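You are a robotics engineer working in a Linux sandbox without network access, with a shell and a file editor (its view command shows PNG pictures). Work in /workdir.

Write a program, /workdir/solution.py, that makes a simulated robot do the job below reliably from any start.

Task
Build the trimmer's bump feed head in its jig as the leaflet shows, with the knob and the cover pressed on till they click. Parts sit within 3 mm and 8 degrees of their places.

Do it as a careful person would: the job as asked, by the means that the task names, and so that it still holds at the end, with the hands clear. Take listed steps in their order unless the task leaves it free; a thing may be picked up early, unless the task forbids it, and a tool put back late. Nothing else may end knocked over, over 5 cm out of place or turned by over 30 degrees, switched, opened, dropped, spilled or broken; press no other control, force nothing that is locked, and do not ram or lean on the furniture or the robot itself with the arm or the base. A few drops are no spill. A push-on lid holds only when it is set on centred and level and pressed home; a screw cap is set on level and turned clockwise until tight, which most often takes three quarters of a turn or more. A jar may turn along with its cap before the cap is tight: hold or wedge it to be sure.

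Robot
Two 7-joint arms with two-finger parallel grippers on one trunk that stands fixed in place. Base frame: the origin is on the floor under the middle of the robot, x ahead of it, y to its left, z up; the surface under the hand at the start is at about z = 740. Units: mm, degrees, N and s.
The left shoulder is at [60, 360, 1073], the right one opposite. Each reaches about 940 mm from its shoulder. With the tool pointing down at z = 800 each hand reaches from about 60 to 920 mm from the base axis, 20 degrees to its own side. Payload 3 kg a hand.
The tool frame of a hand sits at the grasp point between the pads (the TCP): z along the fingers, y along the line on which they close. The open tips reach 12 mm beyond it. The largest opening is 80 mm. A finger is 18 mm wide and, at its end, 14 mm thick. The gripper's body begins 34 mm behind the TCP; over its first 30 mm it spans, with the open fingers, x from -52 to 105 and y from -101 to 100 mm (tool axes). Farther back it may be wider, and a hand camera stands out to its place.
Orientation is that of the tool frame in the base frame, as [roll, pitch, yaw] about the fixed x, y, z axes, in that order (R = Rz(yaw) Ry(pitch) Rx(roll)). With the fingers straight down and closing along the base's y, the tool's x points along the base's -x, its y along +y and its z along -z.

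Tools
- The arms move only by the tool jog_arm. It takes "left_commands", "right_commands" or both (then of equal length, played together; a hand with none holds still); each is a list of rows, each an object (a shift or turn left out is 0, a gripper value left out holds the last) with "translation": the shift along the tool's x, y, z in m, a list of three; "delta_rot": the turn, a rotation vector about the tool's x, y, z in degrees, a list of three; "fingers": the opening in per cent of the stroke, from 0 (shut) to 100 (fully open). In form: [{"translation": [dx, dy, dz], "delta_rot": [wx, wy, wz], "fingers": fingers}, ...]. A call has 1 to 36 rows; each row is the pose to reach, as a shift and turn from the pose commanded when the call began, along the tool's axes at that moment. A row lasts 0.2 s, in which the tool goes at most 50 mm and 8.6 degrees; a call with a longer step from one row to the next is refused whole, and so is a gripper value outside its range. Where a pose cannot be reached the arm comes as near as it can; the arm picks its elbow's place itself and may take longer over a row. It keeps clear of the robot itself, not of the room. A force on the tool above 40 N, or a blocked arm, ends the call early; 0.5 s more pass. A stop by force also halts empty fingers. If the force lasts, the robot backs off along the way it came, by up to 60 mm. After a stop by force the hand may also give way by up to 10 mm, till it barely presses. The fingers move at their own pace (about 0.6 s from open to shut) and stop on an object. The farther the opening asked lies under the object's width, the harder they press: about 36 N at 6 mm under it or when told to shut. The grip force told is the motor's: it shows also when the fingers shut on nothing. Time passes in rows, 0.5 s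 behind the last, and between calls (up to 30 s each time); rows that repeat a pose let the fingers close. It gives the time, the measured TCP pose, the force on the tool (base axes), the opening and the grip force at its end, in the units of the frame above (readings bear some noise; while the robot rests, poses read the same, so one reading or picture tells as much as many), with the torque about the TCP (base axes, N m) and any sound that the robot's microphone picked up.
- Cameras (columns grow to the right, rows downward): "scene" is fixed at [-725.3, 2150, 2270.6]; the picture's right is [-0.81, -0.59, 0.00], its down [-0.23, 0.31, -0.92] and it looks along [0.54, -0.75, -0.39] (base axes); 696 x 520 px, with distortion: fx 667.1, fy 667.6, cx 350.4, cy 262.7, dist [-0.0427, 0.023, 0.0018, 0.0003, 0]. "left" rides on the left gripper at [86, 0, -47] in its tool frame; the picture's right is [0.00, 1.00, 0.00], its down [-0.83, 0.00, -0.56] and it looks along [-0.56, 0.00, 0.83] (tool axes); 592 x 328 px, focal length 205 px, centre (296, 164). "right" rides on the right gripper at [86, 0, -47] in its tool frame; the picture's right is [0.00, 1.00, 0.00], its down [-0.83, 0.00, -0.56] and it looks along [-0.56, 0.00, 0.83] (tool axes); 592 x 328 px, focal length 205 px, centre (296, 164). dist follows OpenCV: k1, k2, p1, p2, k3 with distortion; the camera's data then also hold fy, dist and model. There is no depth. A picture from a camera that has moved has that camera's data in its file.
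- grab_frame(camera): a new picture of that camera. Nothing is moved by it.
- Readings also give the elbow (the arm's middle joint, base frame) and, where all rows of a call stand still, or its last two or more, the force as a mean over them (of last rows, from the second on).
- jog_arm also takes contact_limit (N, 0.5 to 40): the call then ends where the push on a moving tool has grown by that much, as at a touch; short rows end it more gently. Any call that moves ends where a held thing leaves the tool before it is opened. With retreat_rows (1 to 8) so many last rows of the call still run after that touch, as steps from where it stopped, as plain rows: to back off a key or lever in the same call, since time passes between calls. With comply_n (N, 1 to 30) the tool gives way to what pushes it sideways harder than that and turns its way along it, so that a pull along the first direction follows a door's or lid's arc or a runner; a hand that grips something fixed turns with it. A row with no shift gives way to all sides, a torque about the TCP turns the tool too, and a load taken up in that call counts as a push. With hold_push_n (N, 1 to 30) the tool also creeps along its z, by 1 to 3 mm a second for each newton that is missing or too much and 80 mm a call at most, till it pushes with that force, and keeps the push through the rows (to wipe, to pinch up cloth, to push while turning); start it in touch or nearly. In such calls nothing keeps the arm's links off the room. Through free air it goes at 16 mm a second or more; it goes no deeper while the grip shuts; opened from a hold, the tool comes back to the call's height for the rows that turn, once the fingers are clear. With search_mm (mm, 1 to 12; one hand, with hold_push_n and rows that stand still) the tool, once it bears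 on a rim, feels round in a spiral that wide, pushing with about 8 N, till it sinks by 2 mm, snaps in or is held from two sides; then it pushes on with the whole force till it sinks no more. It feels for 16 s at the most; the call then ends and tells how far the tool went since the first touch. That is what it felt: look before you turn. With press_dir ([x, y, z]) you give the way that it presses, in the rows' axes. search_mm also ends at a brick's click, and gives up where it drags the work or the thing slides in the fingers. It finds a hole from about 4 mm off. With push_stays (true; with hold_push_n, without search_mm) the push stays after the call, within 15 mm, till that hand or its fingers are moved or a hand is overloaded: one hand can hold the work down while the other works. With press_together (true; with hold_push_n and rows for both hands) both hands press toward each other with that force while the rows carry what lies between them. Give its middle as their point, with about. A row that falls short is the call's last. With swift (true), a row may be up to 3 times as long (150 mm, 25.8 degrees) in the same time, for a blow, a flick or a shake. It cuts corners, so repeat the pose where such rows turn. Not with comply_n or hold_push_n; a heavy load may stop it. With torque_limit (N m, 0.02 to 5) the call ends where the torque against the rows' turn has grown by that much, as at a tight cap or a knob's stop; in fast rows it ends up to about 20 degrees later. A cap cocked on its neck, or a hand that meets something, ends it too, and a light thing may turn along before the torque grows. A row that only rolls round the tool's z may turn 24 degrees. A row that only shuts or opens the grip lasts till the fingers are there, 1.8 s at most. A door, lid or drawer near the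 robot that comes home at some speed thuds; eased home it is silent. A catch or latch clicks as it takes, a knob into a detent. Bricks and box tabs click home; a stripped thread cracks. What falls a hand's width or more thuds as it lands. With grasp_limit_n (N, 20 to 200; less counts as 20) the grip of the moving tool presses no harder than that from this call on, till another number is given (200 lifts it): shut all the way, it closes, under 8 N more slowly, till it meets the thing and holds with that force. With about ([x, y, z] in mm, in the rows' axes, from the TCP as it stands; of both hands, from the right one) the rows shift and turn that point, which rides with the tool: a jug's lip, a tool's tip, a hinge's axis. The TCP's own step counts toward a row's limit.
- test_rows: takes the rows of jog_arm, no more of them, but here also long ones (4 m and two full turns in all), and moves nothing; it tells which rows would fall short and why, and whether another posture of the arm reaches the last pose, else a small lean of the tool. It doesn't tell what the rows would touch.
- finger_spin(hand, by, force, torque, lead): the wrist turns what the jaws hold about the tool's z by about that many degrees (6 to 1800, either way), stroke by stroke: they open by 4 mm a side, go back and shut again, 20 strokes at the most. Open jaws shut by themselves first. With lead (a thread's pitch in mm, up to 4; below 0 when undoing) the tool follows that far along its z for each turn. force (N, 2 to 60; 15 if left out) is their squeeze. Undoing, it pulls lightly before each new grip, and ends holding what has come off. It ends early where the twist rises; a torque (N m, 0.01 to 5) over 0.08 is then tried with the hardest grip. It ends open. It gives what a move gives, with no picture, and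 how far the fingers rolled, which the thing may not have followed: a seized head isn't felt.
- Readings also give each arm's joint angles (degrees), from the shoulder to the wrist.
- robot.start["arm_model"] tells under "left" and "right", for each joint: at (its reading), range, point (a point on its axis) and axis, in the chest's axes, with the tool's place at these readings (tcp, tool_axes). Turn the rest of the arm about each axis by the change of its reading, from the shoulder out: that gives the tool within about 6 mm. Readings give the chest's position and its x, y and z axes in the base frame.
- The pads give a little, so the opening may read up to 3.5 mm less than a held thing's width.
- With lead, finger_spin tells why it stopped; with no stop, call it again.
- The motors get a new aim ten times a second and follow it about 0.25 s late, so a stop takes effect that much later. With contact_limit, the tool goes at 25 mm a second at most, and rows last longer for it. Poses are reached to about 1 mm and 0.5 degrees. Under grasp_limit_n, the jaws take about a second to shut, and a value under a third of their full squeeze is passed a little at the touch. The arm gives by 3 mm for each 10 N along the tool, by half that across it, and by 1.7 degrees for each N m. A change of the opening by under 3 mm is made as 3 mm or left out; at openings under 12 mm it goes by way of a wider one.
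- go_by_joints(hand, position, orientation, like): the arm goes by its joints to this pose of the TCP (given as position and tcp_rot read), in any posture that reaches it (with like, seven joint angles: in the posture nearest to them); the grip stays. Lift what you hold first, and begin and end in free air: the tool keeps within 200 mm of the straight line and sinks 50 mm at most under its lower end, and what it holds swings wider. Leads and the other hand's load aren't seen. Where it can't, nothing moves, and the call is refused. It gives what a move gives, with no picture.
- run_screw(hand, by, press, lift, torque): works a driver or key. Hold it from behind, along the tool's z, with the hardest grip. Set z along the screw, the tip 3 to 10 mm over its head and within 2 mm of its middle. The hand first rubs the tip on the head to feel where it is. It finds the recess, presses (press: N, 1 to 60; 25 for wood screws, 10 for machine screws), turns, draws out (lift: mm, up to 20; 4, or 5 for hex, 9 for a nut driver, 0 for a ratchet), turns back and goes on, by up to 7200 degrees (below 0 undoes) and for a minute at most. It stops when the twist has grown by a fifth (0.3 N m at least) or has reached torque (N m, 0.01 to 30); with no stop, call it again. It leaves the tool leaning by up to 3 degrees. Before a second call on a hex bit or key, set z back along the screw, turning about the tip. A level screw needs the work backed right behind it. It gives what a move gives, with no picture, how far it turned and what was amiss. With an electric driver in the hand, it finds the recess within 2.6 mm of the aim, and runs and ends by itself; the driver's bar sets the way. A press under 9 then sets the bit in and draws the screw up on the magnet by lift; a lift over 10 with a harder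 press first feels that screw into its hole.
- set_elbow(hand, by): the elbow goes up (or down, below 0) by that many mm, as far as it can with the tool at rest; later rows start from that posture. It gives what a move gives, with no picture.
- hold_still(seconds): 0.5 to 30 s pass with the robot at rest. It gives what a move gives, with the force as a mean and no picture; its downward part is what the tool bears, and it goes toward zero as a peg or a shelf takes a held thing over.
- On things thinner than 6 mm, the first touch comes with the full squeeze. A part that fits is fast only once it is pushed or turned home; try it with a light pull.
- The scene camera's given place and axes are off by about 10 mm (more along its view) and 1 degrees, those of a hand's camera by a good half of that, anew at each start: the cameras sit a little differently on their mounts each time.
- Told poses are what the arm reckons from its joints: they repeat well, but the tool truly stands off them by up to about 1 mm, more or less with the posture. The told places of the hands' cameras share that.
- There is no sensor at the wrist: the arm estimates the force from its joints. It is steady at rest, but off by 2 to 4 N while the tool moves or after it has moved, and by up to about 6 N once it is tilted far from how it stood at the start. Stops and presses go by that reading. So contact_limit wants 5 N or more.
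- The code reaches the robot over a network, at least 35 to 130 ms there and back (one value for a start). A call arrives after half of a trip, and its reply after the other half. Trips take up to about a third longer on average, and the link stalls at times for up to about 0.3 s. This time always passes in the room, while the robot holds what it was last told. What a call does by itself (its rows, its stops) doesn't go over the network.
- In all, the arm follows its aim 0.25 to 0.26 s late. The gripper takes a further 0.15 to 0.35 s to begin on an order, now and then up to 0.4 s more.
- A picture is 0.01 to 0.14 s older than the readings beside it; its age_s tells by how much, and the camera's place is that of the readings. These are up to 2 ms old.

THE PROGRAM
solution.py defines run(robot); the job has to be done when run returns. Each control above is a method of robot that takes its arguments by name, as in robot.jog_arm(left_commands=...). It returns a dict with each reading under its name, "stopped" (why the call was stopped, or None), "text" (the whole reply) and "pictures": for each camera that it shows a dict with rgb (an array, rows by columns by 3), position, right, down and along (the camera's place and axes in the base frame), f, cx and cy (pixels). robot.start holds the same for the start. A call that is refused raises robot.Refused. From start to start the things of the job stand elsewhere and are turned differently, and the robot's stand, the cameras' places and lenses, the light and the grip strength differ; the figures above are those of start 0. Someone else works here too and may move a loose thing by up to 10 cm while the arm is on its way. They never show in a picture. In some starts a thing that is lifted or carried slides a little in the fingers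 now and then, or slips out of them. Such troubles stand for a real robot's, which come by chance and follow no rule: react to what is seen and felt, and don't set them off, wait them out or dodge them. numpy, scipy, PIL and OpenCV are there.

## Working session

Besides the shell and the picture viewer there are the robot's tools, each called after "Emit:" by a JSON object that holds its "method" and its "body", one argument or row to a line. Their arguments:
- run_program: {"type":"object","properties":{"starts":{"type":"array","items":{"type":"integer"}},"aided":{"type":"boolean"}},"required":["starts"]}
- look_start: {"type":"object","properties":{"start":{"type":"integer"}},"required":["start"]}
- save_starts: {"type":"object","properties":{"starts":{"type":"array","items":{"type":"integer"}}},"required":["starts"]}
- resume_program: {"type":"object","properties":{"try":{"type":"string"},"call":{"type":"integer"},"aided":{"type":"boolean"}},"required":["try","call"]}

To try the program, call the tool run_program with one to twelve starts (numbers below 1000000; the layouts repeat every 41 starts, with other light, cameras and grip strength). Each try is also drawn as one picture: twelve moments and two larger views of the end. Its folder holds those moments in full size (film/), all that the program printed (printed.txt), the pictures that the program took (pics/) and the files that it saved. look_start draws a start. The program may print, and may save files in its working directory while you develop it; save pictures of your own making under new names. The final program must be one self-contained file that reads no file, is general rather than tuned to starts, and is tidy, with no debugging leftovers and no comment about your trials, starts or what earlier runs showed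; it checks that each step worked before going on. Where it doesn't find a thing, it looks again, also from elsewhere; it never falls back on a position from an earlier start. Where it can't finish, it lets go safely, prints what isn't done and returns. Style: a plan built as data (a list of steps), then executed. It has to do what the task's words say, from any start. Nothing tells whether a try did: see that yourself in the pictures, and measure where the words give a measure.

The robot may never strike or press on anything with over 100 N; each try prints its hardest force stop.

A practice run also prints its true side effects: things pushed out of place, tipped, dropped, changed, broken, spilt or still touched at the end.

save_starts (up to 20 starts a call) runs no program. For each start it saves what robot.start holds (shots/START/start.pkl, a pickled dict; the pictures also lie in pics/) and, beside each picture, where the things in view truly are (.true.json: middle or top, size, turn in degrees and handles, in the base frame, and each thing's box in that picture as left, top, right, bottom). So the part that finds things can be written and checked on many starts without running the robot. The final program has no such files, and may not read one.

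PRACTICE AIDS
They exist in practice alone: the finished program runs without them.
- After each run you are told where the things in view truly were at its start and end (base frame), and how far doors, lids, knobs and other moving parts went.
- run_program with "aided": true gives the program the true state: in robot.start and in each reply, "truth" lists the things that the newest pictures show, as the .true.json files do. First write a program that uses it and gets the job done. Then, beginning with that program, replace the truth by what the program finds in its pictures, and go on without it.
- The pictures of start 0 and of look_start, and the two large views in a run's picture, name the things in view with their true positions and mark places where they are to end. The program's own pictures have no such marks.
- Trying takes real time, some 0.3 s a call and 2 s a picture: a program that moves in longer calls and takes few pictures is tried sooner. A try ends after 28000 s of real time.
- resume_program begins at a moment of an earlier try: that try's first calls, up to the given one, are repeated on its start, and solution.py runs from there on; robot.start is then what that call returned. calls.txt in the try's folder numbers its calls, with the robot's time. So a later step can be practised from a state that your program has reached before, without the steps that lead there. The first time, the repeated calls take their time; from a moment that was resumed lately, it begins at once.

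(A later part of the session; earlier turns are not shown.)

```bash
cd /workdir && cat src/a_geometry.py src/b_motion.py
```

```text
"""Builds the trimmer's bump feed head in its jig, in the order of the leaflet.

Lengths are in mm, angles in degrees, poses are 4 x 4 matrices in the base frame.
"""
import contextlib
import copy
import itertools
import re
from dataclasses import dataclass, field, replace

import cv2
import numpy as np
from scipy import ndimage
from scipy.spatial.transform import Rotation

TABLE = 740.0
SIDES = ("left", "right")


class Trouble(Exception):
    """Something did not work this time."""


class Moved(Trouble):
    """A part is not where it was last seen."""


class Displaced(Trouble):
    """The housing is not where it was last seen."""


class NoWay(Trouble):
    """An arm has no free way to where it should go, and has not moved."""


# ---------------------------------------------------------------- geometry

def shift(x=0.0, y=0.0, z=0.0):
    pose = np.eye(4)
    pose[:3, 3] = x, y, z
    return pose


def turn(axes, *angles):
    pose = np.eye(4)
    pose[:3, :3] = Rotation.from_euler(axes, [angles], degrees=True).as_matrix()[0]
    return pose


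def nudge(pose, by):
    """The pose shifted by by[:3] and turned about its own origin by by[3:], in base axes."""
    moved = pose.copy()
    moved[:3, :3] = Rotation.from_rotvec(by[3:6], degrees=True).as_matrix() @ pose[:3, :3]
    moved[:3, 3] += by[:3]
    return moved


def apply(pose, points):
    """Points carried by one pose or by a stack of poses."""
    return points @ np.swapaxes(pose[..., :3, :3], -1, -2) + pose[..., None, :3, 3]


def fingers_down(yaw=0.0, lean=0.0):
    """The tool's turn; at yaw 0 its camera looks ahead, and a lean points the fingers ahead."""
    return turn("yz", 180 - lean, yaw)


def heading(pose):
    return np.degrees(np.arctan2(pose[1, 0], pose[0, 0]))


def tilt(pose):
    return np.degrees(np.arccos(np.clip(pose[2, 2], -1, 1)))


def grid(*axes):
    return np.array(list(itertools.product(*axes)), float)


def span(reach, step):
    count = int(round(reach / step))
    return np.arange(-count, count + 1) * float(step)


def unit(vectors):
    return vectors / (np.linalg.norm(vectors, axis=-1, keepdims=True) + 1e-9)


def inv(pose):
    return np.linalg.inv(pose)


class Solid:
    """A box (size: its half widths), or a cylinder or hexagon (size: its radius), from z0 to z1.

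    A cylinder may be bored, and slit so far to both sides of its y axis.
    """

    def __init__(self, kind, size, z0, z1, at=np.eye(4), bore=0.0, slit=0.0):
        self.kind, self.size, self.bore, self.slit = kind, size, bore, slit
        self.half = (z1 - z0) / 2
        self.pose = at @ shift(z=z0 + self.half)
        self.extent = np.array([*size, self.half] if kind == "box" else [size, size, self.half])

    def moved(self, pose):
        return Solid(self.kind, self.size, -self.half, self.half, pose @ self.pose, self.bore, self.slit)

    def distance(self, points):
        """Signed distance from the surface."""
        x, y, z = np.moveaxis(np.abs((points - self.pose[:3, 3]) @ self.pose[:3, :3]), -1, 0)
        if self.kind == "box":
            x, y = x - self.size[0], y - self.size[1]
            side = np.where((x > 0) & (y > 0), np.hypot(x, y), np.maximum(x, y))
        elif self.kind == "hexagon":
            side = np.maximum(y, 0.866 * x + 0.5 * y) - 0.866 * self.size
        else:
            radius = np.hypot(x, y)
            side = np.maximum(radius - self.size, self.bore - radius if self.bore else -np.inf)
            side = np.maximum(side, self.slit - x if self.slit else -np.inf)
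        z = z - self.half
        return np.where((side > 0) & (z > 0), np.hypot(side, z), np.maximum(side, z))

    def corners(self):
        return apply(self.pose, grid(*[(-1, 1)] * 3) * self.extent)

    def edges(self, step, eye=None):
        """Points along the edges and the edges' directions; for an eye, a cylinder's outline too."""
        up, lines, uprights = np.array([0, 0, self.half]), [], []
        if self.kind == "round":
            for radius in filter(None, (self.size, self.bore)):
                angle = np.linspace(0, 2 * np.pi, max(8, int(6.3 * radius / step)), endpoint=False)
                ring = np.c_[np.cos(angle), np.sin(angle), 0 * angle]
                lines += [(radius * ring + end, np.cross([0, 0, 1], ring)) for end in (up, -up)]
            if eye is not None:
                x, y, _ = (eye - self.pose[:3, 3]) @ self.pose[:3, :3]
                if np.hypot(x, y) > self.size:
                    angle = np.arctan2(y, x) + np.arccos(self.size / np.hypot(x, y)) * np.array([1, -1])
                    uprights = self.size * np.c_[np.cos(angle), np.sin(angle), 0 * angle]
        else:
            angle = np.radians(np.arange(0, 360, 60))
            uprights = (self.extent * [(1, 1, 0), (-1, 1, 0), (-1, -1, 0), (1, -1, 0)] if self.kind == "box"
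                        else self.size * np.c_[np.cos(angle), np.sin(angle), 0 * angle])
            for a, b in zip(uprights, np.roll(uprights, 1, 0)):
                lines += [segment(a + end, b + end, step) for end in (up, -up)]
        lines += [segment(foot - up, foot + up, step) for foot in uprights]
        points, directions = join(lines)
        kept = np.abs(points[:, 0]) >= self.slit
        return apply(self.pose, points[kept]), directions[kept] @ self.pose[:3, :3].T


def segment(a, b, step):
    count = int(round(np.linalg.norm(b - a) / step))
    return a + (np.arange(count)[:, None] + 0.5) / max(count, 1) * (b - a), np.tile(unit(b - a), (count, 1))


def join(lines):
    return np.vstack([line[0] for line in lines]), np.vstack([line[1] for line in lines])


def placed(solids, pose):
    return [solid.moved(pose) for solid in solids]


def distance(solids, points, within=60.0):
    """Each point's distance from the nearest solid, told exactly up to `within`."""
    nearest = np.full(points.shape[:-1], within)
    if points.size:
        flat = points.reshape(-1, 3)
        low, high = flat.min(0) - within, flat.max(0) + within
        for solid in solids:
            reach = np.abs(solid.pose[:3, :3]) @ solid.extent
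            if np.all(solid.pose[:3, 3] + reach > low) and np.all(solid.pose[:3, 3] - reach < high):
                nearest = np.minimum(nearest, solid.distance(points))
    return nearest
from a_geometry import *  # DEV


# ---------------------------------------------------------------- the arms

CAMERA = shift(86, 0, -47) @ turn("zy", 90, -34.2)
FREE_AIR = 12.0
CAUTION = 15.0

# Room that the arms keep out of: round the head's mast, and outside the right upper arm,
# where the workshop's pillar may stand out of the cameras' sight.
KEEP_OUT = [Solid("round", 70, 0, 2500), Solid("hexagon", 200, 0, 2500, shift(293, -559) @ turn("z", 45))]

# How far each elbow may be swung to the left of the line from its shoulder to its hand.
SWINGS = {"left": (0, -60, 60, -130, 130), "right": (40, 80, 120, 160, 200, 240)}


def finger_solids(opening):
    return [Solid("box", (9, thick / 2), z0, z1, shift(y=sign * (opening / 2 + inset + thick / 2)))
            for sign in (1, -1) for inset, thick, z0, z1 in ((0, 14, -8, 12), (2, 18, -22, -8), (8, 19, -34, -22))]


PALM = [Solid("box", (20, 101), -100, -34), Solid("box", (7, 101), -67, -34),
        Solid("box", (16, 15), -83, -47, shift(-36)), Solid("box", (32, 8), -100, -64, shift(50)),
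        Solid("box", (12, 12), -26, -4, CAMERA), Solid("round", 48, -160, -100)]


def cloud(solids, step):
    """Points on the solids' edges and corners."""
    return np.vstack([solid.edges(step)[0] for solid in solids]
                     + [solid.corners() for solid in solids if solid.kind == "box"])


def hand_cloud(opening, load=()):
    return np.vstack([cloud(PALM, 13), cloud([*finger_solids(opening), *load], 8)])


def hand_room(tools, hand, things, bounds):
    """Room round each of the hand's points at each tool pose."""
    points = apply(tools, hand)
    return np.minimum(distance(things, points), distance(bounds, points) - CAUTION)


class Arm:
    """Kinematics of one arm, for many postures at a time."""

    LINK_RADII = np.array([62] * 3 + [58] * 3 + [56] * 3 + [32] * 4 + [50] * 5)

    def __init__(self, start, side):
        model = start["arm_model"][side]
        chest = shift(*start["chest position"])
        chest[:3, :3] = np.array(start["chest axes"]).T
        self.signs = np.where(np.arange(7) % 2, 1, np.sign(model["axis"][0][2]))  # one arm's readings are mirrored
        self.zero, self.swings = self.signs * model["at"], np.array(SWINGS[side], float)
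        self.limits = np.sort(self.signs[:, None] * model["range"]) + [6, -6]
        self.limits[3, 0] = 36  # short of a stretched arm
        self.points = apply(chest, np.array(model["point"]))
        self.axes = unit(self.signs[:, None] * model["axis"] @ chest[:3, :3].T)
        self.tool = shift(*model["tcp"])
        self.tool[:3, :3] = Rotation.from_matrix(np.array(model["tool_axes"]).T).as_matrix()
        self.tool = chest @ self.tool

    def forward(self, joints):
        """Tool poses, and a point and the direction of each joint's axis."""
        poses, points, axes = np.tile(np.eye(4), (len(joints), 1, 1)), [], []
        for point, axis, angle in zip(self.points, self.axes, np.radians(joints - self.zero).T):
            points.append(poses[:, :3, :3] @ point + poses[:, :3, 3])
            axes.append(poses[:, :3, :3] @ axis)
            twist = np.zeros((4, 4))
            twist[:3, :3], twist[:3, 3] = np.cross(np.eye(3), axis), np.cross(point, axis)
            angle = angle[:, None, None]
            poses = poses @ (np.eye(4) + np.sin(angle) * twist + (1 - np.cos(angle)) * (twist @ twist))
        return poses @ self.tool, np.stack(points, 1), np.stack(axes, 1)

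    def leftward(self, tools):
        """The level direction across the line from the shoulder to each wrist."""
        return unit(np.cross([0, 0, 1], tools[:, :3, 3] - 200 * tools[:, :3, 2] - self.points[0]))

    def swing(self, joints):
        tools, points, _ = self.forward(joints)
        return ((points[:, 3] - self.points[0]) * self.leftward(tools)).sum(1)

    def inverse(self, tools, swings, seeds=None):
        """Joints for the tool poses with the elbow so far swung, and which of them get there."""
        leftward = self.leftward(tools)
        if seeds is None:
            bearing = np.degrees(np.arctan2(-leftward[:, 0], leftward[:, 1]))
            yaw = np.degrees(np.arctan2(-tools[:, 0, 1], tools[:, 1, 1]))
            seeds = np.tile([0.0, 35, 0, 100, 0, 55, 0], (len(tools), 1))
            seeds[:, 0], seeds[:, 2], seeds[:, 4] = bearing + 0.35 * swings, -0.35 * swings, 0.2 * swings
            least = self.limits[6].mean() - 180
            seeds[:, 6] = (bearing - yaw - 0.1 * swings - least) % 360 + least
        joints, busy = seeds.copy(), np.arange(len(seeds))
        for _ in range(30):
            now, points, axes = self.forward(joints[busy])
            have, want, left = now[:, :3, :3], tools[busy, :3, :3], leftward[busy, None]
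            error = np.c_[tools[busy, :3, 3] - now[:, :3, 3], 150 * np.cross(have, want, axis=1).sum(2),
                          swings[busy] - ((points[:, 3:4] - self.points[0]) * left).sum(2)[:, 0]]
            short = (np.abs(error[:, :6]).max(1) > 0.1) | (np.abs(error[:, 6]) > 3) | ((have * want).sum((1, 2)) < 2)
            elbow = (np.cross(axes, points[:, 3:4] - points) * left).sum(2) * (np.arange(7) < 3)
            rates = np.dstack([np.cross(axes, now[:, None, :3, 3] - points), 300 * axes, elbow])[short]
            busy = busy[short]
            if not len(busy):
                break
            step = rates @ np.linalg.solve(rates.transpose(0, 2, 1) @ rates + 60 * np.eye(7), error[short, :, None])
            step = np.degrees(step[..., 0])
            step /= np.maximum(1, np.abs(step).max(1, keepdims=True) / 22)
            joints[busy] = np.clip(joints[busy] + step, *self.limits.T)
        return joints, ~np.isin(np.arange(len(seeds)), busy)

    def raised(self, joints):
        """Postures like this one with the hand higher up."""
        tool = self.forward(joints[None])[0][0]
        inward = unit((self.points[0] - tool[:3, 3]) * [1, 1, 0])
        lifts = ((0, 50), (20, 130), (40, max(TABLE + 340 - tool[2, 3], 20)))
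        tools = np.array([shift(*(back * inward + [0, 0, up])) @ tool for back, up in lifts])
        lifted, there = self.inverse(tools, self.swing(joints[None]).repeat(3), np.tile(joints, (3, 1)))
        return lifted[there]

    def like(self, joints, tool):
        """A posture like this one for a tool pose nearby."""
        found, there = self.inverse(tool[None], self.swing(joints[None]), joints[None])
        return found[0] if there[0] else None

    def stops(self, a, b):
        """A joint move cut into short pieces, with the tool kept from sagging between its ends."""
        joints = np.linspace(a, b, int(np.max(np.abs(b - a) / [45, 30, 45, 45, 60, 60, 150])) + 2)
        tools = self.forward(joints)[0]
        tools[:, 2, 3] = np.maximum(tools[:, 2, 3], np.linspace(tools[0, 2, 3], tools[-1, 2, 3], len(joints)))
        lifted, there = self.inverse(tools, self.swing(joints), joints)
        return np.where(there[:, None], lifted, joints)

    def strain(self, joints):
        """Grows towards the joints' limits and with a twisted upper arm or forearm."""
        slack = np.minimum(joints - self.limits[:, 0], self.limits[:, 1] - joints)
        return 3 * (np.maximum(1 - slack / 22, 0) ** 2).sum(1) + (joints[:, [2, 4]] ** 2).sum(1) / 100 ** 2

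    def links(self, joints):
        """Centres of the spheres that cover the links."""
        _, points, axes = self.forward(joints)
        upper, elbow, wrist, flange = (points[:, j] for j in (2, 3, 4, 6))
        centres = [upper - back * axes[:, 2] for back in (30, 100, 170)]
        centres += [elbow + aside * axes[:, 3] for aside in (-55, 0, 55)]
        centres += [wrist - back * axes[:, 4] for back in (330, 270, 210)]
        centres += [wrist - back * axes[:, 4] + aside * axes[:, 5] for back in (140, 80) for aside in (-80, 80)]
        centres += [wrist + aside * axes[:, 5] for aside in (-75, 0, 75)]
        centres += [flange - back * axes[:, 6] for back in (70, 140)]
        return np.stack(centres, 1)

    def link_room(self, joints, things, bounds):
        solids = [solid for solid in things if solid.extent.max() > 40] + bounds
        return distance(solids, self.links(joints), 150.0) - self.LINK_RADII


class Rig:
    """The robot, moved so that it keeps clear of the things it is told about."""

    def __init__(self, robot):
        self.robot, self.state, self.clicks = robot, robot.start, 0
        self.arms = {side: Arm(robot.start, side) for side in SIDES}
        self.parked = {side: self.joints(side) for side in SIDES}  # where each arm waits while the other works

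    def tool(self, side):
        return shift(*self.state[side + "_position"]) @ turn("xyz", *self.state[side + "_tcp_rot"])

    def joints(self, side):
        return self.arms[side].signs * self.state[side + "_joint angles"]

    def gap(self, side):
        return self.state[side + "_finger_gap"]

    def call(self, name, **arguments):
        try:
            self.state = {**self.state, **getattr(self.robot, name)(**arguments)}
        except self.robot.Refused as refusal:
            raise Trouble(f"{name} was refused: {refusal}") from refusal
        self.clicks += bool(re.search(r"heard.*(snap|click)", self.state["text"]))
        if 'heard' in self.state['text']: print('      HEARD', name, [l for l in self.state['text'].splitlines() if 'heard' in l])  # DEV
        if self.state['stopped'] and 'as much as was asked' not in self.state['stopped'] and 'it sank' not in self.state['stopped']: print('      STOPPED', name, self.state['stopped'][:200])  # DEV
        self.count = getattr(self, 'count', 0) + 1  # DEV
        return self.state

    def jog(self, side, target, step=25.0, **options):
        """Goes straight to the target pose, and tells whether it got through without a stop."""
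        change = inv(self.tool(side)) @ target
        twist = Rotation.from_matrix(change[:3, :3]).as_rotvec(degrees=True)
        count = int(min(max(np.linalg.norm(change[:3, 3]) / step, np.linalg.norm(twist) / 6), 35)) + 1
        rows = [{"translation": (change[:3, 3] * share / 1000).tolist(), "delta_rot": (twist * share).tolist()}
                for share in np.arange(1, count + 1) / count]
        return not self.call("jog_arm", **{side + "_commands": rows}, **options)["stopped"]

    def fingers(self, side, opening, **options):
        """Opens or shuts the fingers, and tells whether they got through without a stop."""
        rows = [{"fingers": float(np.clip(opening / 0.8, 0, 100))}]
        return not self.call("jog_arm", **{side + "_commands": rows}, **options)["stopped"]

    def out_of_bounds(self, side, posture_of):
        """The room that this arm keeps well away from, with the other arm in the posture that a function gives."""
        other = SIDES[side == "left"]
        arm, joints = self.arms[other], posture_of(other)[None]
        return (KEEP_OUT + placed([Solid("box", (105, 105), -130, 15)], arm.forward(joints)[0][0])
                + [Solid("round", radius, -radius, radius, shift(*centre))
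                   for centre, radius in zip(arm.links(joints)[0], Arm.LINK_RADII)])

    def postures(self, side, tools, hand, things, margin=FREE_AIR):
        """For each tool pose the best joints, and their cost: infinite where there is no way."""
        arm, count, bounds = self.arms[side], len(SWINGS[side]), self.out_of_bounds(side, self.parked.get)
        best, cost = np.zeros((len(tools), 7)), np.full(len(tools), np.inf)
        near = np.flatnonzero(np.linalg.norm(tools[:, :3, 3] - 207 * tools[:, :3, 2] - arm.points[0], axis=1) < 810)
        room = hand_room(tools[near], hand, things, bounds).min(1, initial=60)
        near, room = near[room > margin], room[room > margin]
        joints, there = arm.inverse(np.repeat(tools[near], count, 0), np.tile(arm.swings, len(near)))
        costs = np.full(len(joints), np.inf)
        spare = arm.link_room(joints[there], things, bounds).min(1, initial=60) - CAUTION
        costs[there] = np.where(spare > 0, arm.strain(joints[there]) + 2 * np.exp(-np.abs(spare) / 12), np.inf)
        choice = costs.reshape(-1, count).argmin(1) + count * np.arange(len(near))
        best[near], cost[near] = joints[choice], costs[choice] + 3 * np.exp((margin - room) / 3)
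        return best, cost

    def route(self, side, goal, hand, things):
        """Postures, a short joint move apart, that lead to the goal through free air."""
        arm, start, bounds = self.arms[side], self.joints(side), self.out_of_bounds(side, self.joints)

        def room(joints):
            return np.hstack([hand_room(arm.forward(joints)[0], hand, things, bounds),
                              arm.link_room(joints, things, bounds) + FREE_AIR / 2])

        def leg(a, b):
            stops = arm.stops(nodes[a], nodes[b])
            path = np.vstack([np.linspace(p, q, int(np.abs(p - q).max() / 4) + 3) for p, q in zip(stops, stops[1:])])
            needed = np.minimum(FREE_AIR, np.minimum(at_start if a == 0 else np.inf, at_goal) - 2)
            return list(stops[1:]) if np.all(room(path) > needed) else None

        inward = 45 if side == "right" else -10
        nodes = [start, goal, *arm.raised(start), *arm.raised(goal),
                 np.r_[inward - start[2], start[1:]], np.array([inward + 25, 5, -25, 104, 0, 72, goal[6]])]
        at_start, at_goal = room(np.array(nodes[:2]))
        ways = [(0, *via, 1) for count in range(4) for via in itertools.permutations(range(2, len(nodes)), count)]
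        ways.sort(key=lambda way: sum(np.abs(nodes[a] - nodes[b]).max() + 15 for a, b in zip(way, way[1:])))
        legs = {}
        for way in ways:
            pairs = list(zip(way, way[1:]))
            if all(legs.get(pair, True) for pair in pairs) and all(
                    legs.get(pair) or legs.setdefault(pair, leg(*pair)) for pair in pairs):
                return [joints for pair in pairs for joints in legs[pair]]
        raise NoWay(f"the {side} arm has no free way")

    def travel(self, side, goal, things, load=()):
        for joints in self.route(side, goal, hand_cloud(self.gap(side), load), things):
            tool = self.arms[side].forward(joints[None])[0][0]
            self.call("go_by_joints", hand=side, position=tool[:3, 3].tolist(),
                      like=(self.arms[side].signs * joints).tolist(),
                      orientation=Rotation.from_matrix(tool[:3, :3]).as_euler("xyz", degrees=True).tolist())
            astray = np.ptp(self.arms[side].links(np.array([joints, self.joints(side)])), axis=0).max()
            if self.state["stopped"] or astray > 40:
                raise Trouble(f"the {side} arm did not get where it was sent: {self.state['stopped']}")
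```

```bash
cd /workdir && cat src/h_bench.py
```

```text
from g_parts import *  # DEV
LOG = []  # DEV


# ---------------------------------------------------------------- looking round the bench

PARKING = {"left": ((500, 430, 1130), (450, 430, 1130), (500, 380, 1140)),
           "right": ((620, -340, 1110), (600, -300, 1130), (560, -260, 1140))}
OVERVIEWS = ((620, 150, -15), (500, 60, -5), (600, 40, 10), (450, 200, -20))
LEFTWARD = {"left": 1, "right": -1}
SURE = {"large": 0.33, "small": 0.62}


def up_to(height):
    return Solid("box", (2000, 2000), 0, height)


@dataclass(eq=False)
class Item:
    """A loose part, as well as it is known; its pose is as the camera of one side sees it."""

    kind: Kind
    pose: np.ndarray
    quality: float
    side: str = None
    views: list = field(default_factory=list)
    stood: bool = False  # whether a hand has stood it there
    misses: int = 0  # how often it could not be taken

    def solids(self):
        return placed(self.kind.model, self.pose)

    def sure(self):
        return self.quality > SURE["large" if self.kind.paint else "small"]


class Bench:
    """What stands on the table, and the looks that tell it."""

    def __init__(self, rig):
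        self.rig = rig
        self.mounts, self.gains = {side: np.zeros(6) for side in SIDES}, dict.fromkeys(SIDES, 1.0)
        self.random = np.random.default_rng(0)
        self.unseen = [up_to(TABLE + 270)]  # room that may hold anything
        self.kit, self.housing = np.eye(4), {}
        self.ground, self.standing, self.overview = [], [], []
        self.items, self.fitted = [], []

    def assembly(self, housing):
        """The parts that are in the housing."""
        return [solid for kind, seat in self.fitted for solid in placed(kind.model, housing @ seat)]

    def top(self):
        """The height of the housing, with what is in it, over the table."""
        return max([58.5] + [highest(kind, seat) for kind, seat in self.fitted])

    def landmarks(self, without=None):
        """What rises over the board and the table; the housing is told in detail for a part that has fallen on it."""
        housing = [Solid("round", 48.5, 14, self.top(), self.kit)] if self.ground else []
        if without and without.kind.paint and distance(housing, without.pose[:3, 3]) < 20:
            housing = placed(HOUSING, self.kit) + self.assembly(self.kit)
        loose = [solid for item in self.items if item is not without for solid in item.solids()]
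        return housing + self.standing + loose

    def things(self, without=None):
        return [up_to(TABLE), *self.unseen, *self.ground, *self.landmarks(without)]

    def snap(self, side):
        picture = self.rig.call("grab_frame", camera=side)["pictures"][side]
        LOG.append(dict(side=side, pic={**picture, 'rgb': cv2.imencode('.jpg', np.asarray(picture['rgb']), [1, 99, cv2.IMWRITE_JPEG_SAMPLING_FACTOR, cv2.IMWRITE_JPEG_SAMPLING_FACTOR_444])[1]}, tool=self.rig.tool(side), gap=self.rig.gap(side), truth=self.rig.state.get('truth'), t=self.rig.state['t'], tag=getattr(self, 'tag', ''), mount=self.mounts[side], gains=self.gains))  # DEV
        return View(picture, self.rig.tool(side), self.rig.gap(side), self.mounts[side], self.gains[side])

    def reach(self, side, tools):
        """Takes the hand to the first of these poses that it can get to."""
        joints, costs = self.rig.postures(side, np.array(tools), hand_cloud(80), self.things())
        for k in np.flatnonzero(np.isfinite(costs)):
            with contextlib.suppress(NoWay):
                if np.abs(self.rig.tool(side) - tools[k]).max() > 3:
                    self.rig.travel(side, joints[k], self.things())
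                return
        raise NoWay(f"the {side} arm has no room")

    def park(self, side):
        self.reach(side, [shift(*place) @ fingers_down() for place in PARKING[side]])
        self.rig.parked[side] = self.rig.joints(side)

    def make_room(self, side):
        self.park(SIDES[side == "left"])

    def viewpoints(self, side, targets, reach, count, without):
        """Postures that show the targets from about so far, from many sides, against a plain ground."""
        draws = self.random.uniform((0, -38, 0, -0.5, -0.35), (360, 38, 1, 0.5, 0.25), (1000, 5))
        aims = targets[self.random.integers(len(targets), size=len(draws))]
        tools = np.array([shift(*aim) @ fingers_down(yaw, lean)
                          @ shift(*-apply(CAMERA, np.array([[across, down, 1]]) * (0.9 * reach + 170 * far ** 2))[0])
                          for aim, (yaw, lean, far, across, down) in zip(aims, draws)])
        joints, costs = self.rig.postures(side, tools, hand_cloud(self.rig.gap(side)), self.things(), FREE_AIR + 4)
        joints, cameras, costs = (values[np.isfinite(costs)] for values in (joints, tools @ CAMERA, costs))
        if not len(joints):
            return []
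        across, down, along = np.moveaxis(apply(inv(cameras), targets), -1, 0)
        rays = cameras[:, None, :3, 3] - targets
        ranges, rays = np.linalg.norm(rays, axis=2), unit(rays)
        merit = ((np.abs(across) < 1.15 * along) & (down > -0.7 * along) & (down < 0.3 * along)
                 ) * np.minimum(reach / ranges, 1) ** 1.5 * ramp(rays[..., 2], 0.25, 0.85)
        seen = np.nonzero(merit)
        drop = (targets[seen[1], 2] - TABLE) / rays[seen][:, 2]
        steps = np.hstack([-drop[:, None] * [1, 0.5], np.minimum(np.arange(20, 200, 14), ranges[seen][:, None])])
        clear = distance(self.landmarks(without), targets[seen[1], None] + steps[..., None] * rays[seen][:, None], 10.0)
        merit[seen] *= (clear[:, 2:].min(1) > 4) * np.where(clear[:, :2].min(1) > 3, 1, 0.15)
        now, chosen = self.rig.joints(side), []
        for _ in range(count):
            worth = merit.mean(1) * np.exp(-0.06 * costs - np.abs(joints - now).max(1) / 700)
            best = worth.argmax()
            if worth[best] > 0:
                now = joints[best]
                chosen.append(now)
                alike = np.exp(((rays * rays[best]).sum(2) - 1) / 0.1)
                merit *= 1 - np.sqrt(merit[best] / (merit.max(0) + 1e-9)) * (0.4 + 0.55 * alike)
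                merit[best] = 0
        return chosen

    def look(self, side, targets, reach, count, without=None):
        self.make_room(side)
        views = []
        for joints in self.viewpoints(side, targets, reach, count, without):
            try:
                self.rig.travel(side, joints, self.things())
                views.append(self.snap(side))
            except NoWay:
                print('no way to a viewpoint')  # DEV
                continue
        return views

    def look_over(self, spots):
        """Looks from high up, and finds the kit and what stands round it."""
        views = {side: [] for side in SIDES}
        for side in SIDES:
            self.make_room(side)
            for x, y, lean in spots:
                self.reach(side, [shift(x - back, LEFTWARD[side] * y, TABLE + 350) @ fingers_down(0, lean)
                                  for back in (0, 40, 80)])
                views[side].append(self.snap(side))
        self.overview = views["left"] + views["right"]
        self.kit = find_kit(self.overview)
        for side in SIDES:
            self.gains[side] = self.gains[side] * balance(views[side], self.kit)
        self.place_surroundings(self.overview, doubt=12)
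        return views

    def place_surroundings(self, views, doubt=0):
        self.leaflet = find_leaflet(views, self.kit)
        self.standing = placed(LEAFLET, self.leaflet @ shift(-doubt)) + find_cloth(views, self.kit)
        self.ground = placed(BOARD + FIXTURES, self.kit)

    def sweep(self, side, wide=False):
        """Views of this side's half of the table, with the strip along the leaflet's foot."""
        self.tag = 'survey'  # DEV
        area = grid(np.arange(-335 if wide else -160, 150, 50), span(450 if wide else 300, 50), [25])
        targets = np.vstack([apply(self.kit, area), apply(self.leaflet, grid([-22, -16], span(240, 30), [20]))])
        kept = (LEFTWARD[side] * (targets[:, 1] - self.kit[1, 3]) > -60) & (distance(self.landmarks(), targets) > 2)
        return self.look(side, targets[kept], 240, 10 if wide else 6)

    def explore(self, wide):
        """Finds the kit, corrects the cameras by it, and lists the loose parts."""
        self.tag = 'over'  # DEV
        for side in SIDES:
            tool = self.rig.tool(side)
            self.rig.jog(side, shift(z=max(TABLE + 335 - tool[2, 3], 0)) @ tool)
            self.rig.parked[side] = self.rig.joints(side)
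        self.housing, self.items = {}, []
        with contextlib.suppress(NoWay):
            self.park("left")
        views = self.look_over(OVERVIEWS[:4 if wide else 2])
        self.unseen, housing = [up_to(TABLE + 65)], {}
        for side in reversed(SIDES):
            views[side] += self.sweep(side)
            self.tag = 'housing'  # DEV
            views[side] += self.look(side, apply(self.kit, grid((-35, 35), (-35, 35), [self.top() + 3])), 160, 4)
            quality, housing[side] = calibrate(views[side], self.kit, self.assembly(self.kit))
            print('calibrated', side, self.mounts[side].round(1), housing[side][:3, 3].round(1), round(heading(housing[side]), 1), round(quality, 2))  # DEV
            if quality < 0.33:
                raise Displaced(f"the {side} camera can't make out the housing")
            self.kit = housing[side]
        self.place_surroundings(views["left"] + views["right"])
        self.list_items(views["left"] + views["right"])
        self.housing, self.unseen = housing, []

    def measure_housing(self, side, view):
        """Brings the housing's place up to date; it has some play in its jig, and the board may slide."""
        housing, inside = self.housing[side], self.assembly(self.housing[side])
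        for reach in (5, 14):
            _, found = scan([view], HOUSING, [housing], grid(span(reach, 1), span(reach, 1), [0]), inside, 1.2)[0]
            found = fit([view], HOUSING, found, FLAT, (3, 2, 1.5), inside)
            if score([view], HOUSING, found, self.assembly(found)) > 0.28:
                print('housing', (found - housing)[:3, 3].round(1), round(heading(found @ inv(housing)), 1), round(score([view], HOUSING, found, inside), 2))  # DEV
                slid = shift(*(found - self.kit)[:2, 3])
                if np.linalg.norm(slid[:2, 3]) > 3:
                    self.kit, self.ground = slid @ self.kit, placed(self.ground, slid)
                    self.housing = {each: slid @ pose for each, pose in self.housing.items()}
                self.housing[side] = found
                return found
        raise Displaced("the housing is not where it was")

    def survey(self, wide=False):
        """Lists the loose parts afresh; a wide survey also looks for a large one on the housing."""
        self.items, self.unseen = [], [up_to(TABLE + 65), Solid("round", 80, 0, self.top() + 35, self.kit)]
        self.list_items([view for side in SIDES for view in self.sweep(side, wide)])
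        for kind in KINDS.values():
            if wide and kind.paint and self.missing(kind) and not any(item.kind is kind for item in self.items):
                self.search_housing(kind)
        self.unseen = []

    def search_housing(self, kind):
        self.tag = 'search'  # DEV
        item = Item(kind, self.kit @ shift(z=self.top() + 4), 0)
        views = self.look("left", apply(item.pose, grid((-40, 40), (-40, 40), [10])), 170, 4, item)
        item.quality, item.pose = measure_large(views, kind, item.pose[:3, 3], self.landmarks(item), 42)
        print('   searched', kind.name, round(item.quality, 2), item.pose[:3, 3].round(1), round(tilt(item.pose)))  # DEV
        if item.sure():
            self.items.append(item)

    def missing(self, kind):
        """How many parts of this kind are not in the housing yet."""
        return kind.count - sum(fitted is kind for fitted, _ in self.fitted)

    def list_items(self, views):
        self.items, table = [], find_table(views + self.overview, self.kit)
        for kind in KINDS.values():
            if kind.paint and self.missing(kind):
                spots = spot_large(views, kind, self.landmarks(), table)
                guesses = (self.make_out(self.best_views(views, spot), [kind], spot) for spot in spots)
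                self.items += itertools.islice(filter(Item.sure, guesses), 1)
        kinds = [kind for kind in KINDS.values() if kind.skin and self.missing(kind)]
        wanted = sum(map(self.missing, kinds))
        for spot in spot_small(views, self.landmarks(), self.ground, table, wanted + 3) if kinds else ():
            if sum(item.sure() for item in self.items if item.kind in kinds) < wanted:
                item = self.make_out(self.best_views(views, spot), kinds, spot)
                if item.quality > 0.35:
                    self.items.append(item)

    def best_views(self, views, spot):
        def merit(view):
            ray = view.eye() - spot
            foot = spot - ray * (spot[2] - TABLE) / ray[2]
            plain = 1 if distance(self.landmarks(), np.array([foot, (foot + spot) / 2])).min() > 5 else 0.3
            return view.shows(spot[None], self.landmarks())[0] * plain * ray[2] / np.linalg.norm(ray) ** 2

        return sorted(views, key=merit)[-4:]

    def make_out(self, views, kinds, spot, without=None):
        """The part of one of these kinds that best fits what the views show near the spot."""
        others = self.landmarks(without)
        if kinds[0].paint:
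            quality, pose = measure_large(views, kinds[0], spot, others + self.ground)
            print('   made out', kinds[0].name, round(quality, 2), pose[:3, 3].round(1), round(tilt(pose)), round(heading(pose)))  # DEV
            return Item(kinds[0], pose, quality)
        results = measure_small(views, kinds, spot, self.ground, others)
        quality, kind, pose = max(results, key=lambda result: result[0])
        print('   made out', kind.name, round(quality, 2), pose[:3, 3].round(1), round(tilt(pose)), round(heading(pose)), np.round([r[0] for r in results], 2), len(views))  # DEV
        return Item(kind, pose, quality)

    def inspect(self, item, side):
        """Looks at an item from close by; gives what is there, which takes its place, or None."""
        self.tag = 'close ' + item.kind.name  # DEV
        spot, large = item.pose[:3, 3], bool(item.kind.paint)
        targets = spot + grid((-1, 1), (-1, 1), [0]) * (25 if large else 8) + [0, 0, 10]
        views = self.look(side, targets, 140 if large else 115, 3, item)
        if not views:
            raise NoWay(f"the {side} camera can't get a close look")
        kinds = [item.kind] if large else [kind for kind in KINDS.values() if kind.skin and self.missing(kind)]
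        found = self.make_out(views, kinds, spot + [0, 0, 6], item)
        found.side, found.views, found.stood, found.misses = side, views, item.stood, item.misses
        if not large:
            floor = floor_height(self.ground, found.pose[None, :3, 3])[0] + self.housing[side][2, 3] - self.kit[2, 3]
            found.pose[2, 3] += np.clip(floor - lowest(found.kind, found.pose), -2.5, 2.5)
        self.items.remove(item)
        if found.quality < (0.28 if large else 0.52):
            return None
        self.items.append(found)
        return found

    def confirm(self, item, view):
        """How far a last view corrects the item's place; it may also show that the item is gone."""
        kind, spot, others = item.kind, item.pose[:3, 3], self.landmarks(item)
        if kind.paint:
            there = score([view], kind.model, item.pose, others + self.ground) > 0.15
            print('   confirm', round(score([view], kind.model, item.pose, others + self.ground), 2))  # DEV
            pose = fit([*item.views, view], kind.model, item.pose, (0, 1, 2), (2, 1.5), others + self.ground)
        else:
            gleams = [Gleam(each, spot, others) for each in (*item.views, view)]
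            there = (gleams[-1].template(kind, item.pose, self.ground)[2] < 0.5
                     or polish(gleams[-1:], kind, item.pose, self.ground)[0] > 0.35)
            print('   confirm', round(gleams[-1].template(kind, item.pose, self.ground)[2], 2), round(polish(gleams[-1:], kind, item.pose, self.ground)[0], 2))  # DEV
            pose = polish(gleams, kind, item.pose, self.ground)[1]
            pose[2, 3] = spot[2]
        if not there:
            raise Moved(f"the {kind.name} is no longer where it was")
        return pose[:3, 3] - spot

    def level_floors(self, spots, radius):
        """The height of the board or the table at each spot; 0 where it is not level so far round."""
        rings = spots[:, None] * [1, 1, 0] + [0, 0, TABLE] + radius * unit(grid((-1, 0, 1), (-1, 0, 1), [0]))
        floors = floor_height(self.ground, rings)
        green, _ = top_map(self.overview, [greenness(view) for view in self.overview],
                           [1 - view.blocked for view in self.overview], rings)
        return floors[:, 0] * ((np.ptp(floors, axis=1) < 1) & ((floors[:, 0] > TABLE) | (green.min(1) > 0.7)))

    def free_spots(self, item):
        """Level places with room all round to stand an item on, well within both arms' reach."""
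        radius = np.linalg.norm(cloud(item.kind.model, 3)[:, :2], axis=1).max()
        spots = apply(self.kit, grid(np.arange(-220, 130, 20), span(220, 20), [0]))
        spots[:, 2] = self.level_floors(spots, radius + 8)
        room = distance(self.landmarks(item) + self.ground[1:], spots + [0, 0, 12], 150.0) - radius
        wide = distance(self.landmarks(item), spots + [0, 0, 12], 130.0)
        merit = 20 + wide / 25 + np.minimum(room, 40) / 15 - np.hypot(spots[:, 0] - 570, spots[:, 1]) / 70
        return peaks(spots, merit * (spots[:, 2] > 0) * (room > 14), 0, 50, 6)
```

```bash
cd /workdir && cat src/j_job.py
```

```text
from i_grips import *  # DEV


# ---------------------------------------------------------------- the job

FEEL = "feel round for the way in"
ALONG_PADS = tuple(shift(x) for x in (1.3, -1.3, 2.6, -2.6, 3.9, -3.9))
ROUND_RIM = tuple(turn("z", yaw) for yaw in (1.3, -1.3, 2.6, -2.6))


@dataclass
class Step:
    """Fitting one part."""

    words: str
    kind: Kind
    seat: np.ndarray  # the part's place in the housing's frame
    entry: float  # how far over its seat it may first meet something,
    inside: float  # and how far over it it is surely on its way home
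    aids: tuple = (FEEL,)  # what is tried in turn while it does not go in: feeling round, or a shift or turn
    click: bool = False
    onto_last: bool = False  # whether it is centred on the part before it
    spread: float = 0  # the fingers' opening as they press on it,
    ledge: float = 0  # and how far under its top they do so


PLAN = [
    Step("put the bolt into its socket", KINDS["bolt"], shift(z=31), 26, 8, (*ALONG_PADS, FEEL)),
    Step("put an eyelet into the left slot", KINDS["eyelet"], shift(0, 44.2, 49), 19, 12, ALONG_PADS),
    Step("put an eyelet into the right slot", KINDS["eyelet"], shift(0, -44.2, 49), 19, 12, ALONG_PADS),
    Step("put the spring over the boss", KINDS["spring"], shift(z=43), 17, 6),
    Step("put the spool in", KINDS["spool"], shift(z=51.5), 26, 6),
    Step("press the knob on", KINDS["knob"], shift(z=68.7), 16, 5, click=True, onto_last=True),
    Step("press the cover on", KINDS["cover"], shift(z=57.6), 24, 8, (FEEL, *ROUND_RIM), click=True,
         spread=64, ledge=10.9),
]
DROP = []  # DEV
ATTEMPTS = 14
TOUCH, PRESS = 8, 32  # N
GIVE = 0.35  # how far the arm gives for each N
HOME = 2.2  # how far off its height a part counts as seated


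class Lost(Exception):
    """The job can't go on."""


class Builder:
    """Works through the steps with one part in one hand at a time."""

    def __init__(self, robot):
        self.rig = Rig(robot)
        self.bench = Bench(self.rig)
        self.side = self.item = self.move = self.hold = None  # the hand at work, and what it holds and how

    def log(self, *words):  # DEV
        print(f"[{getattr(self.rig, 'count', 0)} t{self.rig.state['t']:.0f}]", *words)  # DEV

    def true(self, kind, pose):  # DEV
        c = [t for t in self.rig.state.get('truth') or [] if kind in t['name']]  # DEV
        t = min(c, key=lambda t: np.linalg.norm(t['centre'] - pose[:3, 3])) if c else None  # DEV
        return t and f"TRUE-est {(t['centre'] - pose[:3, 3]).round(1)} yaw {t['yaw']} tilt {t['tilt']} (est yaw {heading(pose):.1f} tilt {tilt(pose):.1f})"  # DEV

    def tool(self):
        return self.rig.tool(self.side)

    def go(self, tool, like, load=()):
        """Takes the hand to a pose near that of a known posture."""
        joints = self.rig.arms[self.side].like(like, tool)
        if joints is None:
            raise NoWay(f"the {self.side} arm does not reach")
        self.rig.travel(self.side, joints, self.bench.things(), load)

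    def slide(self, target, step=25.0):
        if not self.rig.jog(self.side, target, step):
            raise Trouble(self.rig.state["stopped"])

    def rise(self, by):
        self.slide(shift(z=by) @ self.tool(), 12)

    def bear_down(self, target, force=TOUCH):
        """Goes gently down till it bears on something, a little past the target at most; tells how far over it."""
        self.rig.jog(self.side, shift(z=-3 - GIVE * force) @ target, 2.5 if force < PRESS else 1.5,
                     contact_limit=force)
        return self.tool()[2, 3] - target[2, 3]

    def holding(self):
        least, most = self.move.grip.widths
        return 0.75 * least - 1 < self.rig.gap(self.side) < most + 2

    def check_hold(self):
        if not self.holding():
            self.log('gap', self.rig.gap(self.side))  # DEV
            raise Moved(f"the {self.item.kind.name} is not in the fingers")

    def find(self, kind):
        """A part of this kind, seen from close by. Where none is, the table is looked over again, ever more widely."""
        bench = self.bench
        for wide in (False, True, True, None):
            tried = []
            while items := [item for item in bench.items if item not in tried and (
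                    item.kind is kind or kind.skin and item.kind.skin and not (item.side and item.sure()))]:
                item = max(items, key=lambda item: (item.kind is kind, -item.misses, item.stood, item.quality))
                found = self.inspect(item, item.side or SIDES[int(item.pose[1, 3] < bench.kit[1, 3] / 2)])
                if found and found.kind is kind:
                    return found
                if item.sure() and not found:
                    break
                tried.append(found)
            if wide is not None:
                self.log('survey', wide)  # DEV
                bench.survey(wide)
        raise Lost(f"no {kind.name} is to be found")

    def inspect(self, item, side):
        try:
            return self.bench.inspect(item, side)
        except NoWay:
            return self.bench.inspect(item, SIDES[side == "left"])

    def prepare(self, step):
        """Finds the part for the step and chooses how to take it, with the arm whose camera has seen it."""
        item = self.find(step.kind)
        move = choose_move(self.bench, item, step.seat, sorted(SIDES, key=lambda side: side != item.side))
        if move.side and move.side != item.side:
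            item = self.bench.inspect(item, move.side)
            if not item or item.kind is not step.kind:
                raise Moved(f"the {step.kind.name} is no longer where it was")
            move = choose_move(self.bench, item, step.seat, [move.side])
        if not move.side:
            item.misses += 1
            raise Trouble(f"no grip is found for the {step.kind.name}")
        self.side, self.item, self.move = move.side, item, move
        self.log('prepared', item.kind.name, move.side, 'fit' if move.fitting else 'drag' if move.dragging else 'stage', round(move.cost, 1), 'tool', Rotation.from_matrix(move.grip.tool[:3, :3]).as_euler('xyz', degrees=True).round(), self.true(item.kind.name, item.pose))  # DEV

    def grasp(self, tool):
        """Goes in gently along the fingers to the tool pose, and shuts them on the part."""
        for force in (TOUCH, TOUCH + 2):
            self.rig.jog(self.side, tool, 2.5, contact_limit=force)
            if (inv(tool) @ self.tool())[2, 3] > -2:
                break
        else:
            self.item.misses += 1
            self.log('short', (inv(tool) @ self.tool())[:3, 3].round(1), self.rig.state[self.side + '_force'])  # DEV
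            raise Trouble(f"the fingers met something on their way to the {self.item.kind.name}")
        for _ in range(3):
            if self.rig.fingers(self.side, 0, grasp_limit_n=self.item.kind.squeeze):
                break
        self.log('gripped', self.rig.gap(self.side), 'off', (inv(tool) @ self.tool())[:3, 3].round(1), self.true(self.item.kind.name, tool @ self.move.grip.hold))  # DEV
        self.check_hold()
        self.hold = shift(*(inv(self.tool()) @ tool)[:3, 3] * [1, 0, 1]) @ self.move.grip.hold

    def approach(self):
        """Brings the fingers close to the part; gives the tool's pose on it, corrected by a last look."""
        item, grip = self.item, self.move.grip
        self.bench.make_room(self.side)
        self.rig.fingers(self.side, grip.opening)
        self.go(grip.tool @ shift(z=-HOVER), self.move.joints[0])
        self.bench.tag = 'confirm ' + item.kind.name  # DEV
        tool = shift(*self.bench.confirm(item, self.bench.snap(self.side))) @ grip.tool
        self.slide(tool @ shift(z=-28))
        return tool

    def take(self):
        self.grasp(self.approach())
        self.bench.items.remove(self.item)
        self.rise(42)
        self.check_hold()

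    def drag(self):
        """Draws the part to its goal under the fingertips."""
        if self.bear_down(self.approach()) > 5:
            raise Trouble(f"the fingers met something on their way to the {self.item.kind.name}")
        self.slide(shift(z=-1) @ self.tool())
        self.log('on it', self.rig.state[self.side + '_force'], self.tool()[:3, 3], self.true(self.item.kind.name, self.item.pose))  # DEV
        way = self.move.goal @ inv(self.item.pose)
        self.rig.jog(self.side, shift(z=-1.5) @ way @ self.tool(), 4, contact_limit=2 * TOUCH)
        self.log('dragged', self.rig.state[self.side + '_force'], self.tool()[:3, 3], self.true(self.item.kind.name, self.move.goal))  # DEV
        self.item.pose = self.move.goal
        self.slide(self.tool() @ shift(z=-HOVER), 10)

    def carry(self, goal, like, height):
        """Brings the part over its goal, with its foot at this height."""
        above = shift(z=height - lowest(self.item.kind, goal)) @ goal @ inv(self.hold)
        self.go(above, like, placed(self.item.kind.model, self.hold))
        self.check_hold()

    def let_go(self):
        self.rig.fingers(self.side, self.move.grip.opening)
        self.hold = None
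        self.slide(self.tool() @ shift(z=-HOVER), 10)

    def put_down(self, goal, like):
        """Sets the part down at a free place."""
        grip, kind = self.move.grip, self.item.kind
        self.carry(goal, like, lowest(kind, goal) + 40)
        tool = goal @ inv(self.hold)
        self.slide(shift(z=14) @ tool)
        if self.bear_down(tool, 6) > 2.5:
            self.bear_down(tool)
        self.log('put down', round((self.tool() - tool)[2, 3], 1), self.true(kind.name, goal))  # DEV
        self.item = Item(kind, goal @ inv(grip.slant) @ grip.rest, 1, self.side, stood=True)
        self.bench.items.append(self.item)
        self.let_go()
        self.log('let go', self.true(kind.name, self.item.pose))  # DEV

    def aim(self, step):
        """Measures the housing, and a large part in the fingers, afresh; gives the part's goal."""
        bench, kind, housing = self.bench, step.kind, self.bench.housing[self.side]
        bench.tag = 'aim ' + kind.name  # DEV
        view, seat = bench.snap(self.side), inv(housing) @ self.move.goal
        LOG[-1].update(hold=self.hold, housing=housing, goal=seat)  # DEV
        self.check_hold()
        if kind.paint:
            quality, hold = measure_held(view, kind, self.hold, self.rig.gap(self.side))
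            self.log('in hand', (hold - self.hold)[:3, 3].round(1), Rotation.from_matrix((hold @ inv(self.hold))[:3, :3]).as_rotvec(degrees=True).round(1), round(quality, 2), self.true(kind.name, self.tool() @ hold))  # DEV
            if quality < 0.2:
                raise Trouble(f"the {kind.name} does not sit right in the fingers")
            self.hold = hold
        else:
            self.hold = shift(y=middle_of_fingers(view, self.rig.gap(self.side)) - self.hold[1, 3]) @ self.hold
            self.log('in hand', self.hold[1, 3].round(1), self.true(kind.name, self.tool() @ self.hold))  # DEV
        view = view.past(placed(kind.model, view.tool @ self.hold))
        housing = bench.measure_housing(self.side, view)
        self.log('   ', self.true('housing', housing @ shift(z=35.9)))  # DEV
        self.move.goal = housing @ seat
        if not step.onto_last:
            return housing @ seat
        (last, place), others = bench.fitted[-1], placed(HOUSING, housing)
        _, found = scan([view], last.model, [housing @ place], grid(span(4, 1), span(4, 1), [0]), others, 1.0)[0]
        found = fit([view], last.model, found, (0, 1), (2, 1.5), others)
        return shift(*(found - housing @ place)[:2, 3]) @ housing @ seat

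    def guide_in(self, step, goal):
        """Lowers the part towards its seat, with the step's aids where it sticks; tells how far over it it ends."""
        def sink(pose):
            over = self.bear_down(pose @ inv(self.hold))
            self.log('   sunk', round(over, 1), 'off', (inv(pose) @ self.tool() @ self.hold)[:2, 3].round(1), self.true(step.kind.name, self.tool() @ self.hold))  # DEV
            self.check_hold()
            return over

        self.slide(shift(z=step.entry + 9) @ goal @ inv(self.hold), 12)
        over, facing = sink(goal), turn("z", heading(inv(self.hold)))
        for aid in step.aids:
            if aid is FEEL and over > (step.inside if step.click else HOME):
                self.rig.call("jog_arm", **{self.side + "_commands": [{}] * 3}, hold_push_n=10, search_mm=4,
                              press_dir=(-self.tool()[2, :3]).tolist())
                self.log('   felt', str(self.rig.state['stopped'])[:100])  # DEV
                over = sink(shift(*(self.tool() @ self.hold - goal)[:2, 3]) @ goal)
            elif aid is not FEEL and over > step.inside:
                pose = goal @ facing @ aid @ inv(facing)
                self.rise(4)
                self.slide(shift(z=over + 3) @ pose @ inv(self.hold))
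                over = sink(pose)
        return over

    def press(self, step, goal, force):
        """Presses on the part with the fingertips, and tells how far over its seat it then is."""
        tool = fingertips_on([*goal[:2, 3], highest(step.kind, goal) - step.ledge], goal @ inv(self.move.grip.hold))
        self.rig.fingers(self.side, step.spread)
        self.slide(shift(z=16) @ tool)
        over = self.bear_down(tool, force)
        if over > HOME:
            over = self.bear_down(tool, max(force, 2 * TOUCH))
        self.log('pressed', round(over, 1), self.true(step.kind.name, goal))  # DEV
        self.rise(HOVER)
        return over

    def fit_in(self, step):
        """Brings the part into its seat, lets go and feels that it is home; takes it again where it is not."""
        for _ in range(3):
            self.carry(self.move.goal, self.move.joints[1], TABLE + self.bench.top() + 20)
            if DROP and step.kind.name in DROP: DROP.remove(step.kind.name); r = np.random.default_rng(int(self.tool()[:3, 3].sum() * 100)); a = r.uniform(-28, 28, 2); self.log('TEST DROP', a); self.slide(shift(*a) @ self.tool()); self.rig.fingers(self.side, 80); self.rig.call('hold_still', seconds=1.0); self.bench.snap(self.side); self.log('landed', self.true(step.kind.name, self.move.goal)); self.check_hold()  # DEV
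            goal, clicks = self.aim(step), self.rig.clicks
            over = self.guide_in(step, goal)
            if step.click and over < step.inside and self.rig.clicks == clicks:
                over = self.bear_down(shift(z=-over) @ self.tool(), PRESS)
                self.log('pushed', round(over, 1), self.rig.clicks - clicks, self.true(step.kind.name, goal))  # DEV
            if self.rig.clicks > clicks or -2 * HOME < over < (HOME if step.click else step.inside):
                self.let_go()
                over = self.press(step, goal, PRESS if step.click and self.rig.clicks == clicks else TOUCH)
                if step.click and self.rig.clicks > clicks or abs(over) < HOME and not step.click:
                    self.bench.fitted.append((step.kind, inv(self.bench.housing[self.side]) @ goal))
                    return
                if over < -2 * HOME:
                    raise Moved(f"the {step.kind.name} is not in its seat")
                tool = shift(z=over) @ goal @ inv(self.move.grip.hold)
                self.rig.fingers(self.side, self.move.grip.opening)
                self.slide(tool @ shift(z=-28))
                self.grasp(tool)
            self.log('again', round(over, 1))  # DEV
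            self.rise(step.entry + 12 - over)
        raise Trouble(f"the {step.kind.name} does not go in")

    def recover(self):
        """Gets the hand out into free air, and a part that it holds down on a free place; tells if one got lost."""
        lost = self.hold is not None and not self.holding()
        if lost:
            self.hold = None
        if self.hold is not None:
            self.rig.jog(self.side, shift(z=max(TABLE + 130 - self.tool()[2, 3], 0)) @ self.tool(), 10)
            grip = replace(self.move.grip, tool=self.tool(), hold=self.hold)
            move = best_move(self.bench, self.side, self.item, [grip], None)
            if not move.side:
                raise Trouble(f"there is no place to put the {self.item.kind.name} down")
            self.put_down(move.goal, move.joints[1])
        elif self.side:
            self.rig.fingers(self.side, max(self.move.grip.opening, self.rig.gap(self.side)))
            if self.tool()[2, 3] < TABLE + 60 + self.bench.top():
                self.rig.jog(self.side, self.tool() @ shift(z=-HOVER), 10)
        return lost

    def do(self, step):
        failed = None
        for _ in range(ATTEMPTS):
            try:
                lost = failed and self.recover()
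                if isinstance(failed, Displaced) or not self.bench.housing:
                    self.bench.explore(wide=bool(failed))
                elif lost or isinstance(failed, Moved):
                    self.bench.survey()
                failed = None
                self.prepare(step)
                if self.move.dragging:
                    self.drag()
                    continue
                self.take()
                if self.move.fitting:
                    return self.fit_in(step)
                self.put_down(self.move.goal, self.move.joints[1])
            except Trouble as trouble:
                print(f"To {step.words}, it tries again: {trouble}.")
                failed = trouble
        raise Lost("it did not work in any attempt")

    def give_up(self):
        """Lets go of what the hand still holds: at a free place or, failing that, on what is under it."""
        for _ in range(3):
            with contextlib.suppress(Trouble):
                return self.recover()
        if self.hold is not None:
            self.bear_down(shift(z=TABLE - self.tool()[2, 3]) @ self.tool())
            self.let_go()


def run(robot):
    builder, steps = Builder(robot), list(PLAN)
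    try:
        while steps:
            builder.log('=====', steps[0].words)  # DEV
            builder.do(steps[0])
            steps.pop(0)
    except Lost as trouble:
        print(f"Stopped: {trouble}. Not done: {'; '.join(step.words for step in steps)}.")
    except Exception: import traceback, sys; print(traceback.format_exc()); sys.stdout.write(traceback.format_exc()[-600:])  # DEV
    import pickle; pickle.dump(LOG, open('data.pkl', 'wb'))  # DEV
    with contextlib.suppress(Trouble):
        if steps:
            builder.give_up()
    for side in SIDES:
        with contextlib.suppress(Trouble):
            builder.bench.park(side)
    builder.log('end')  # DEV
```

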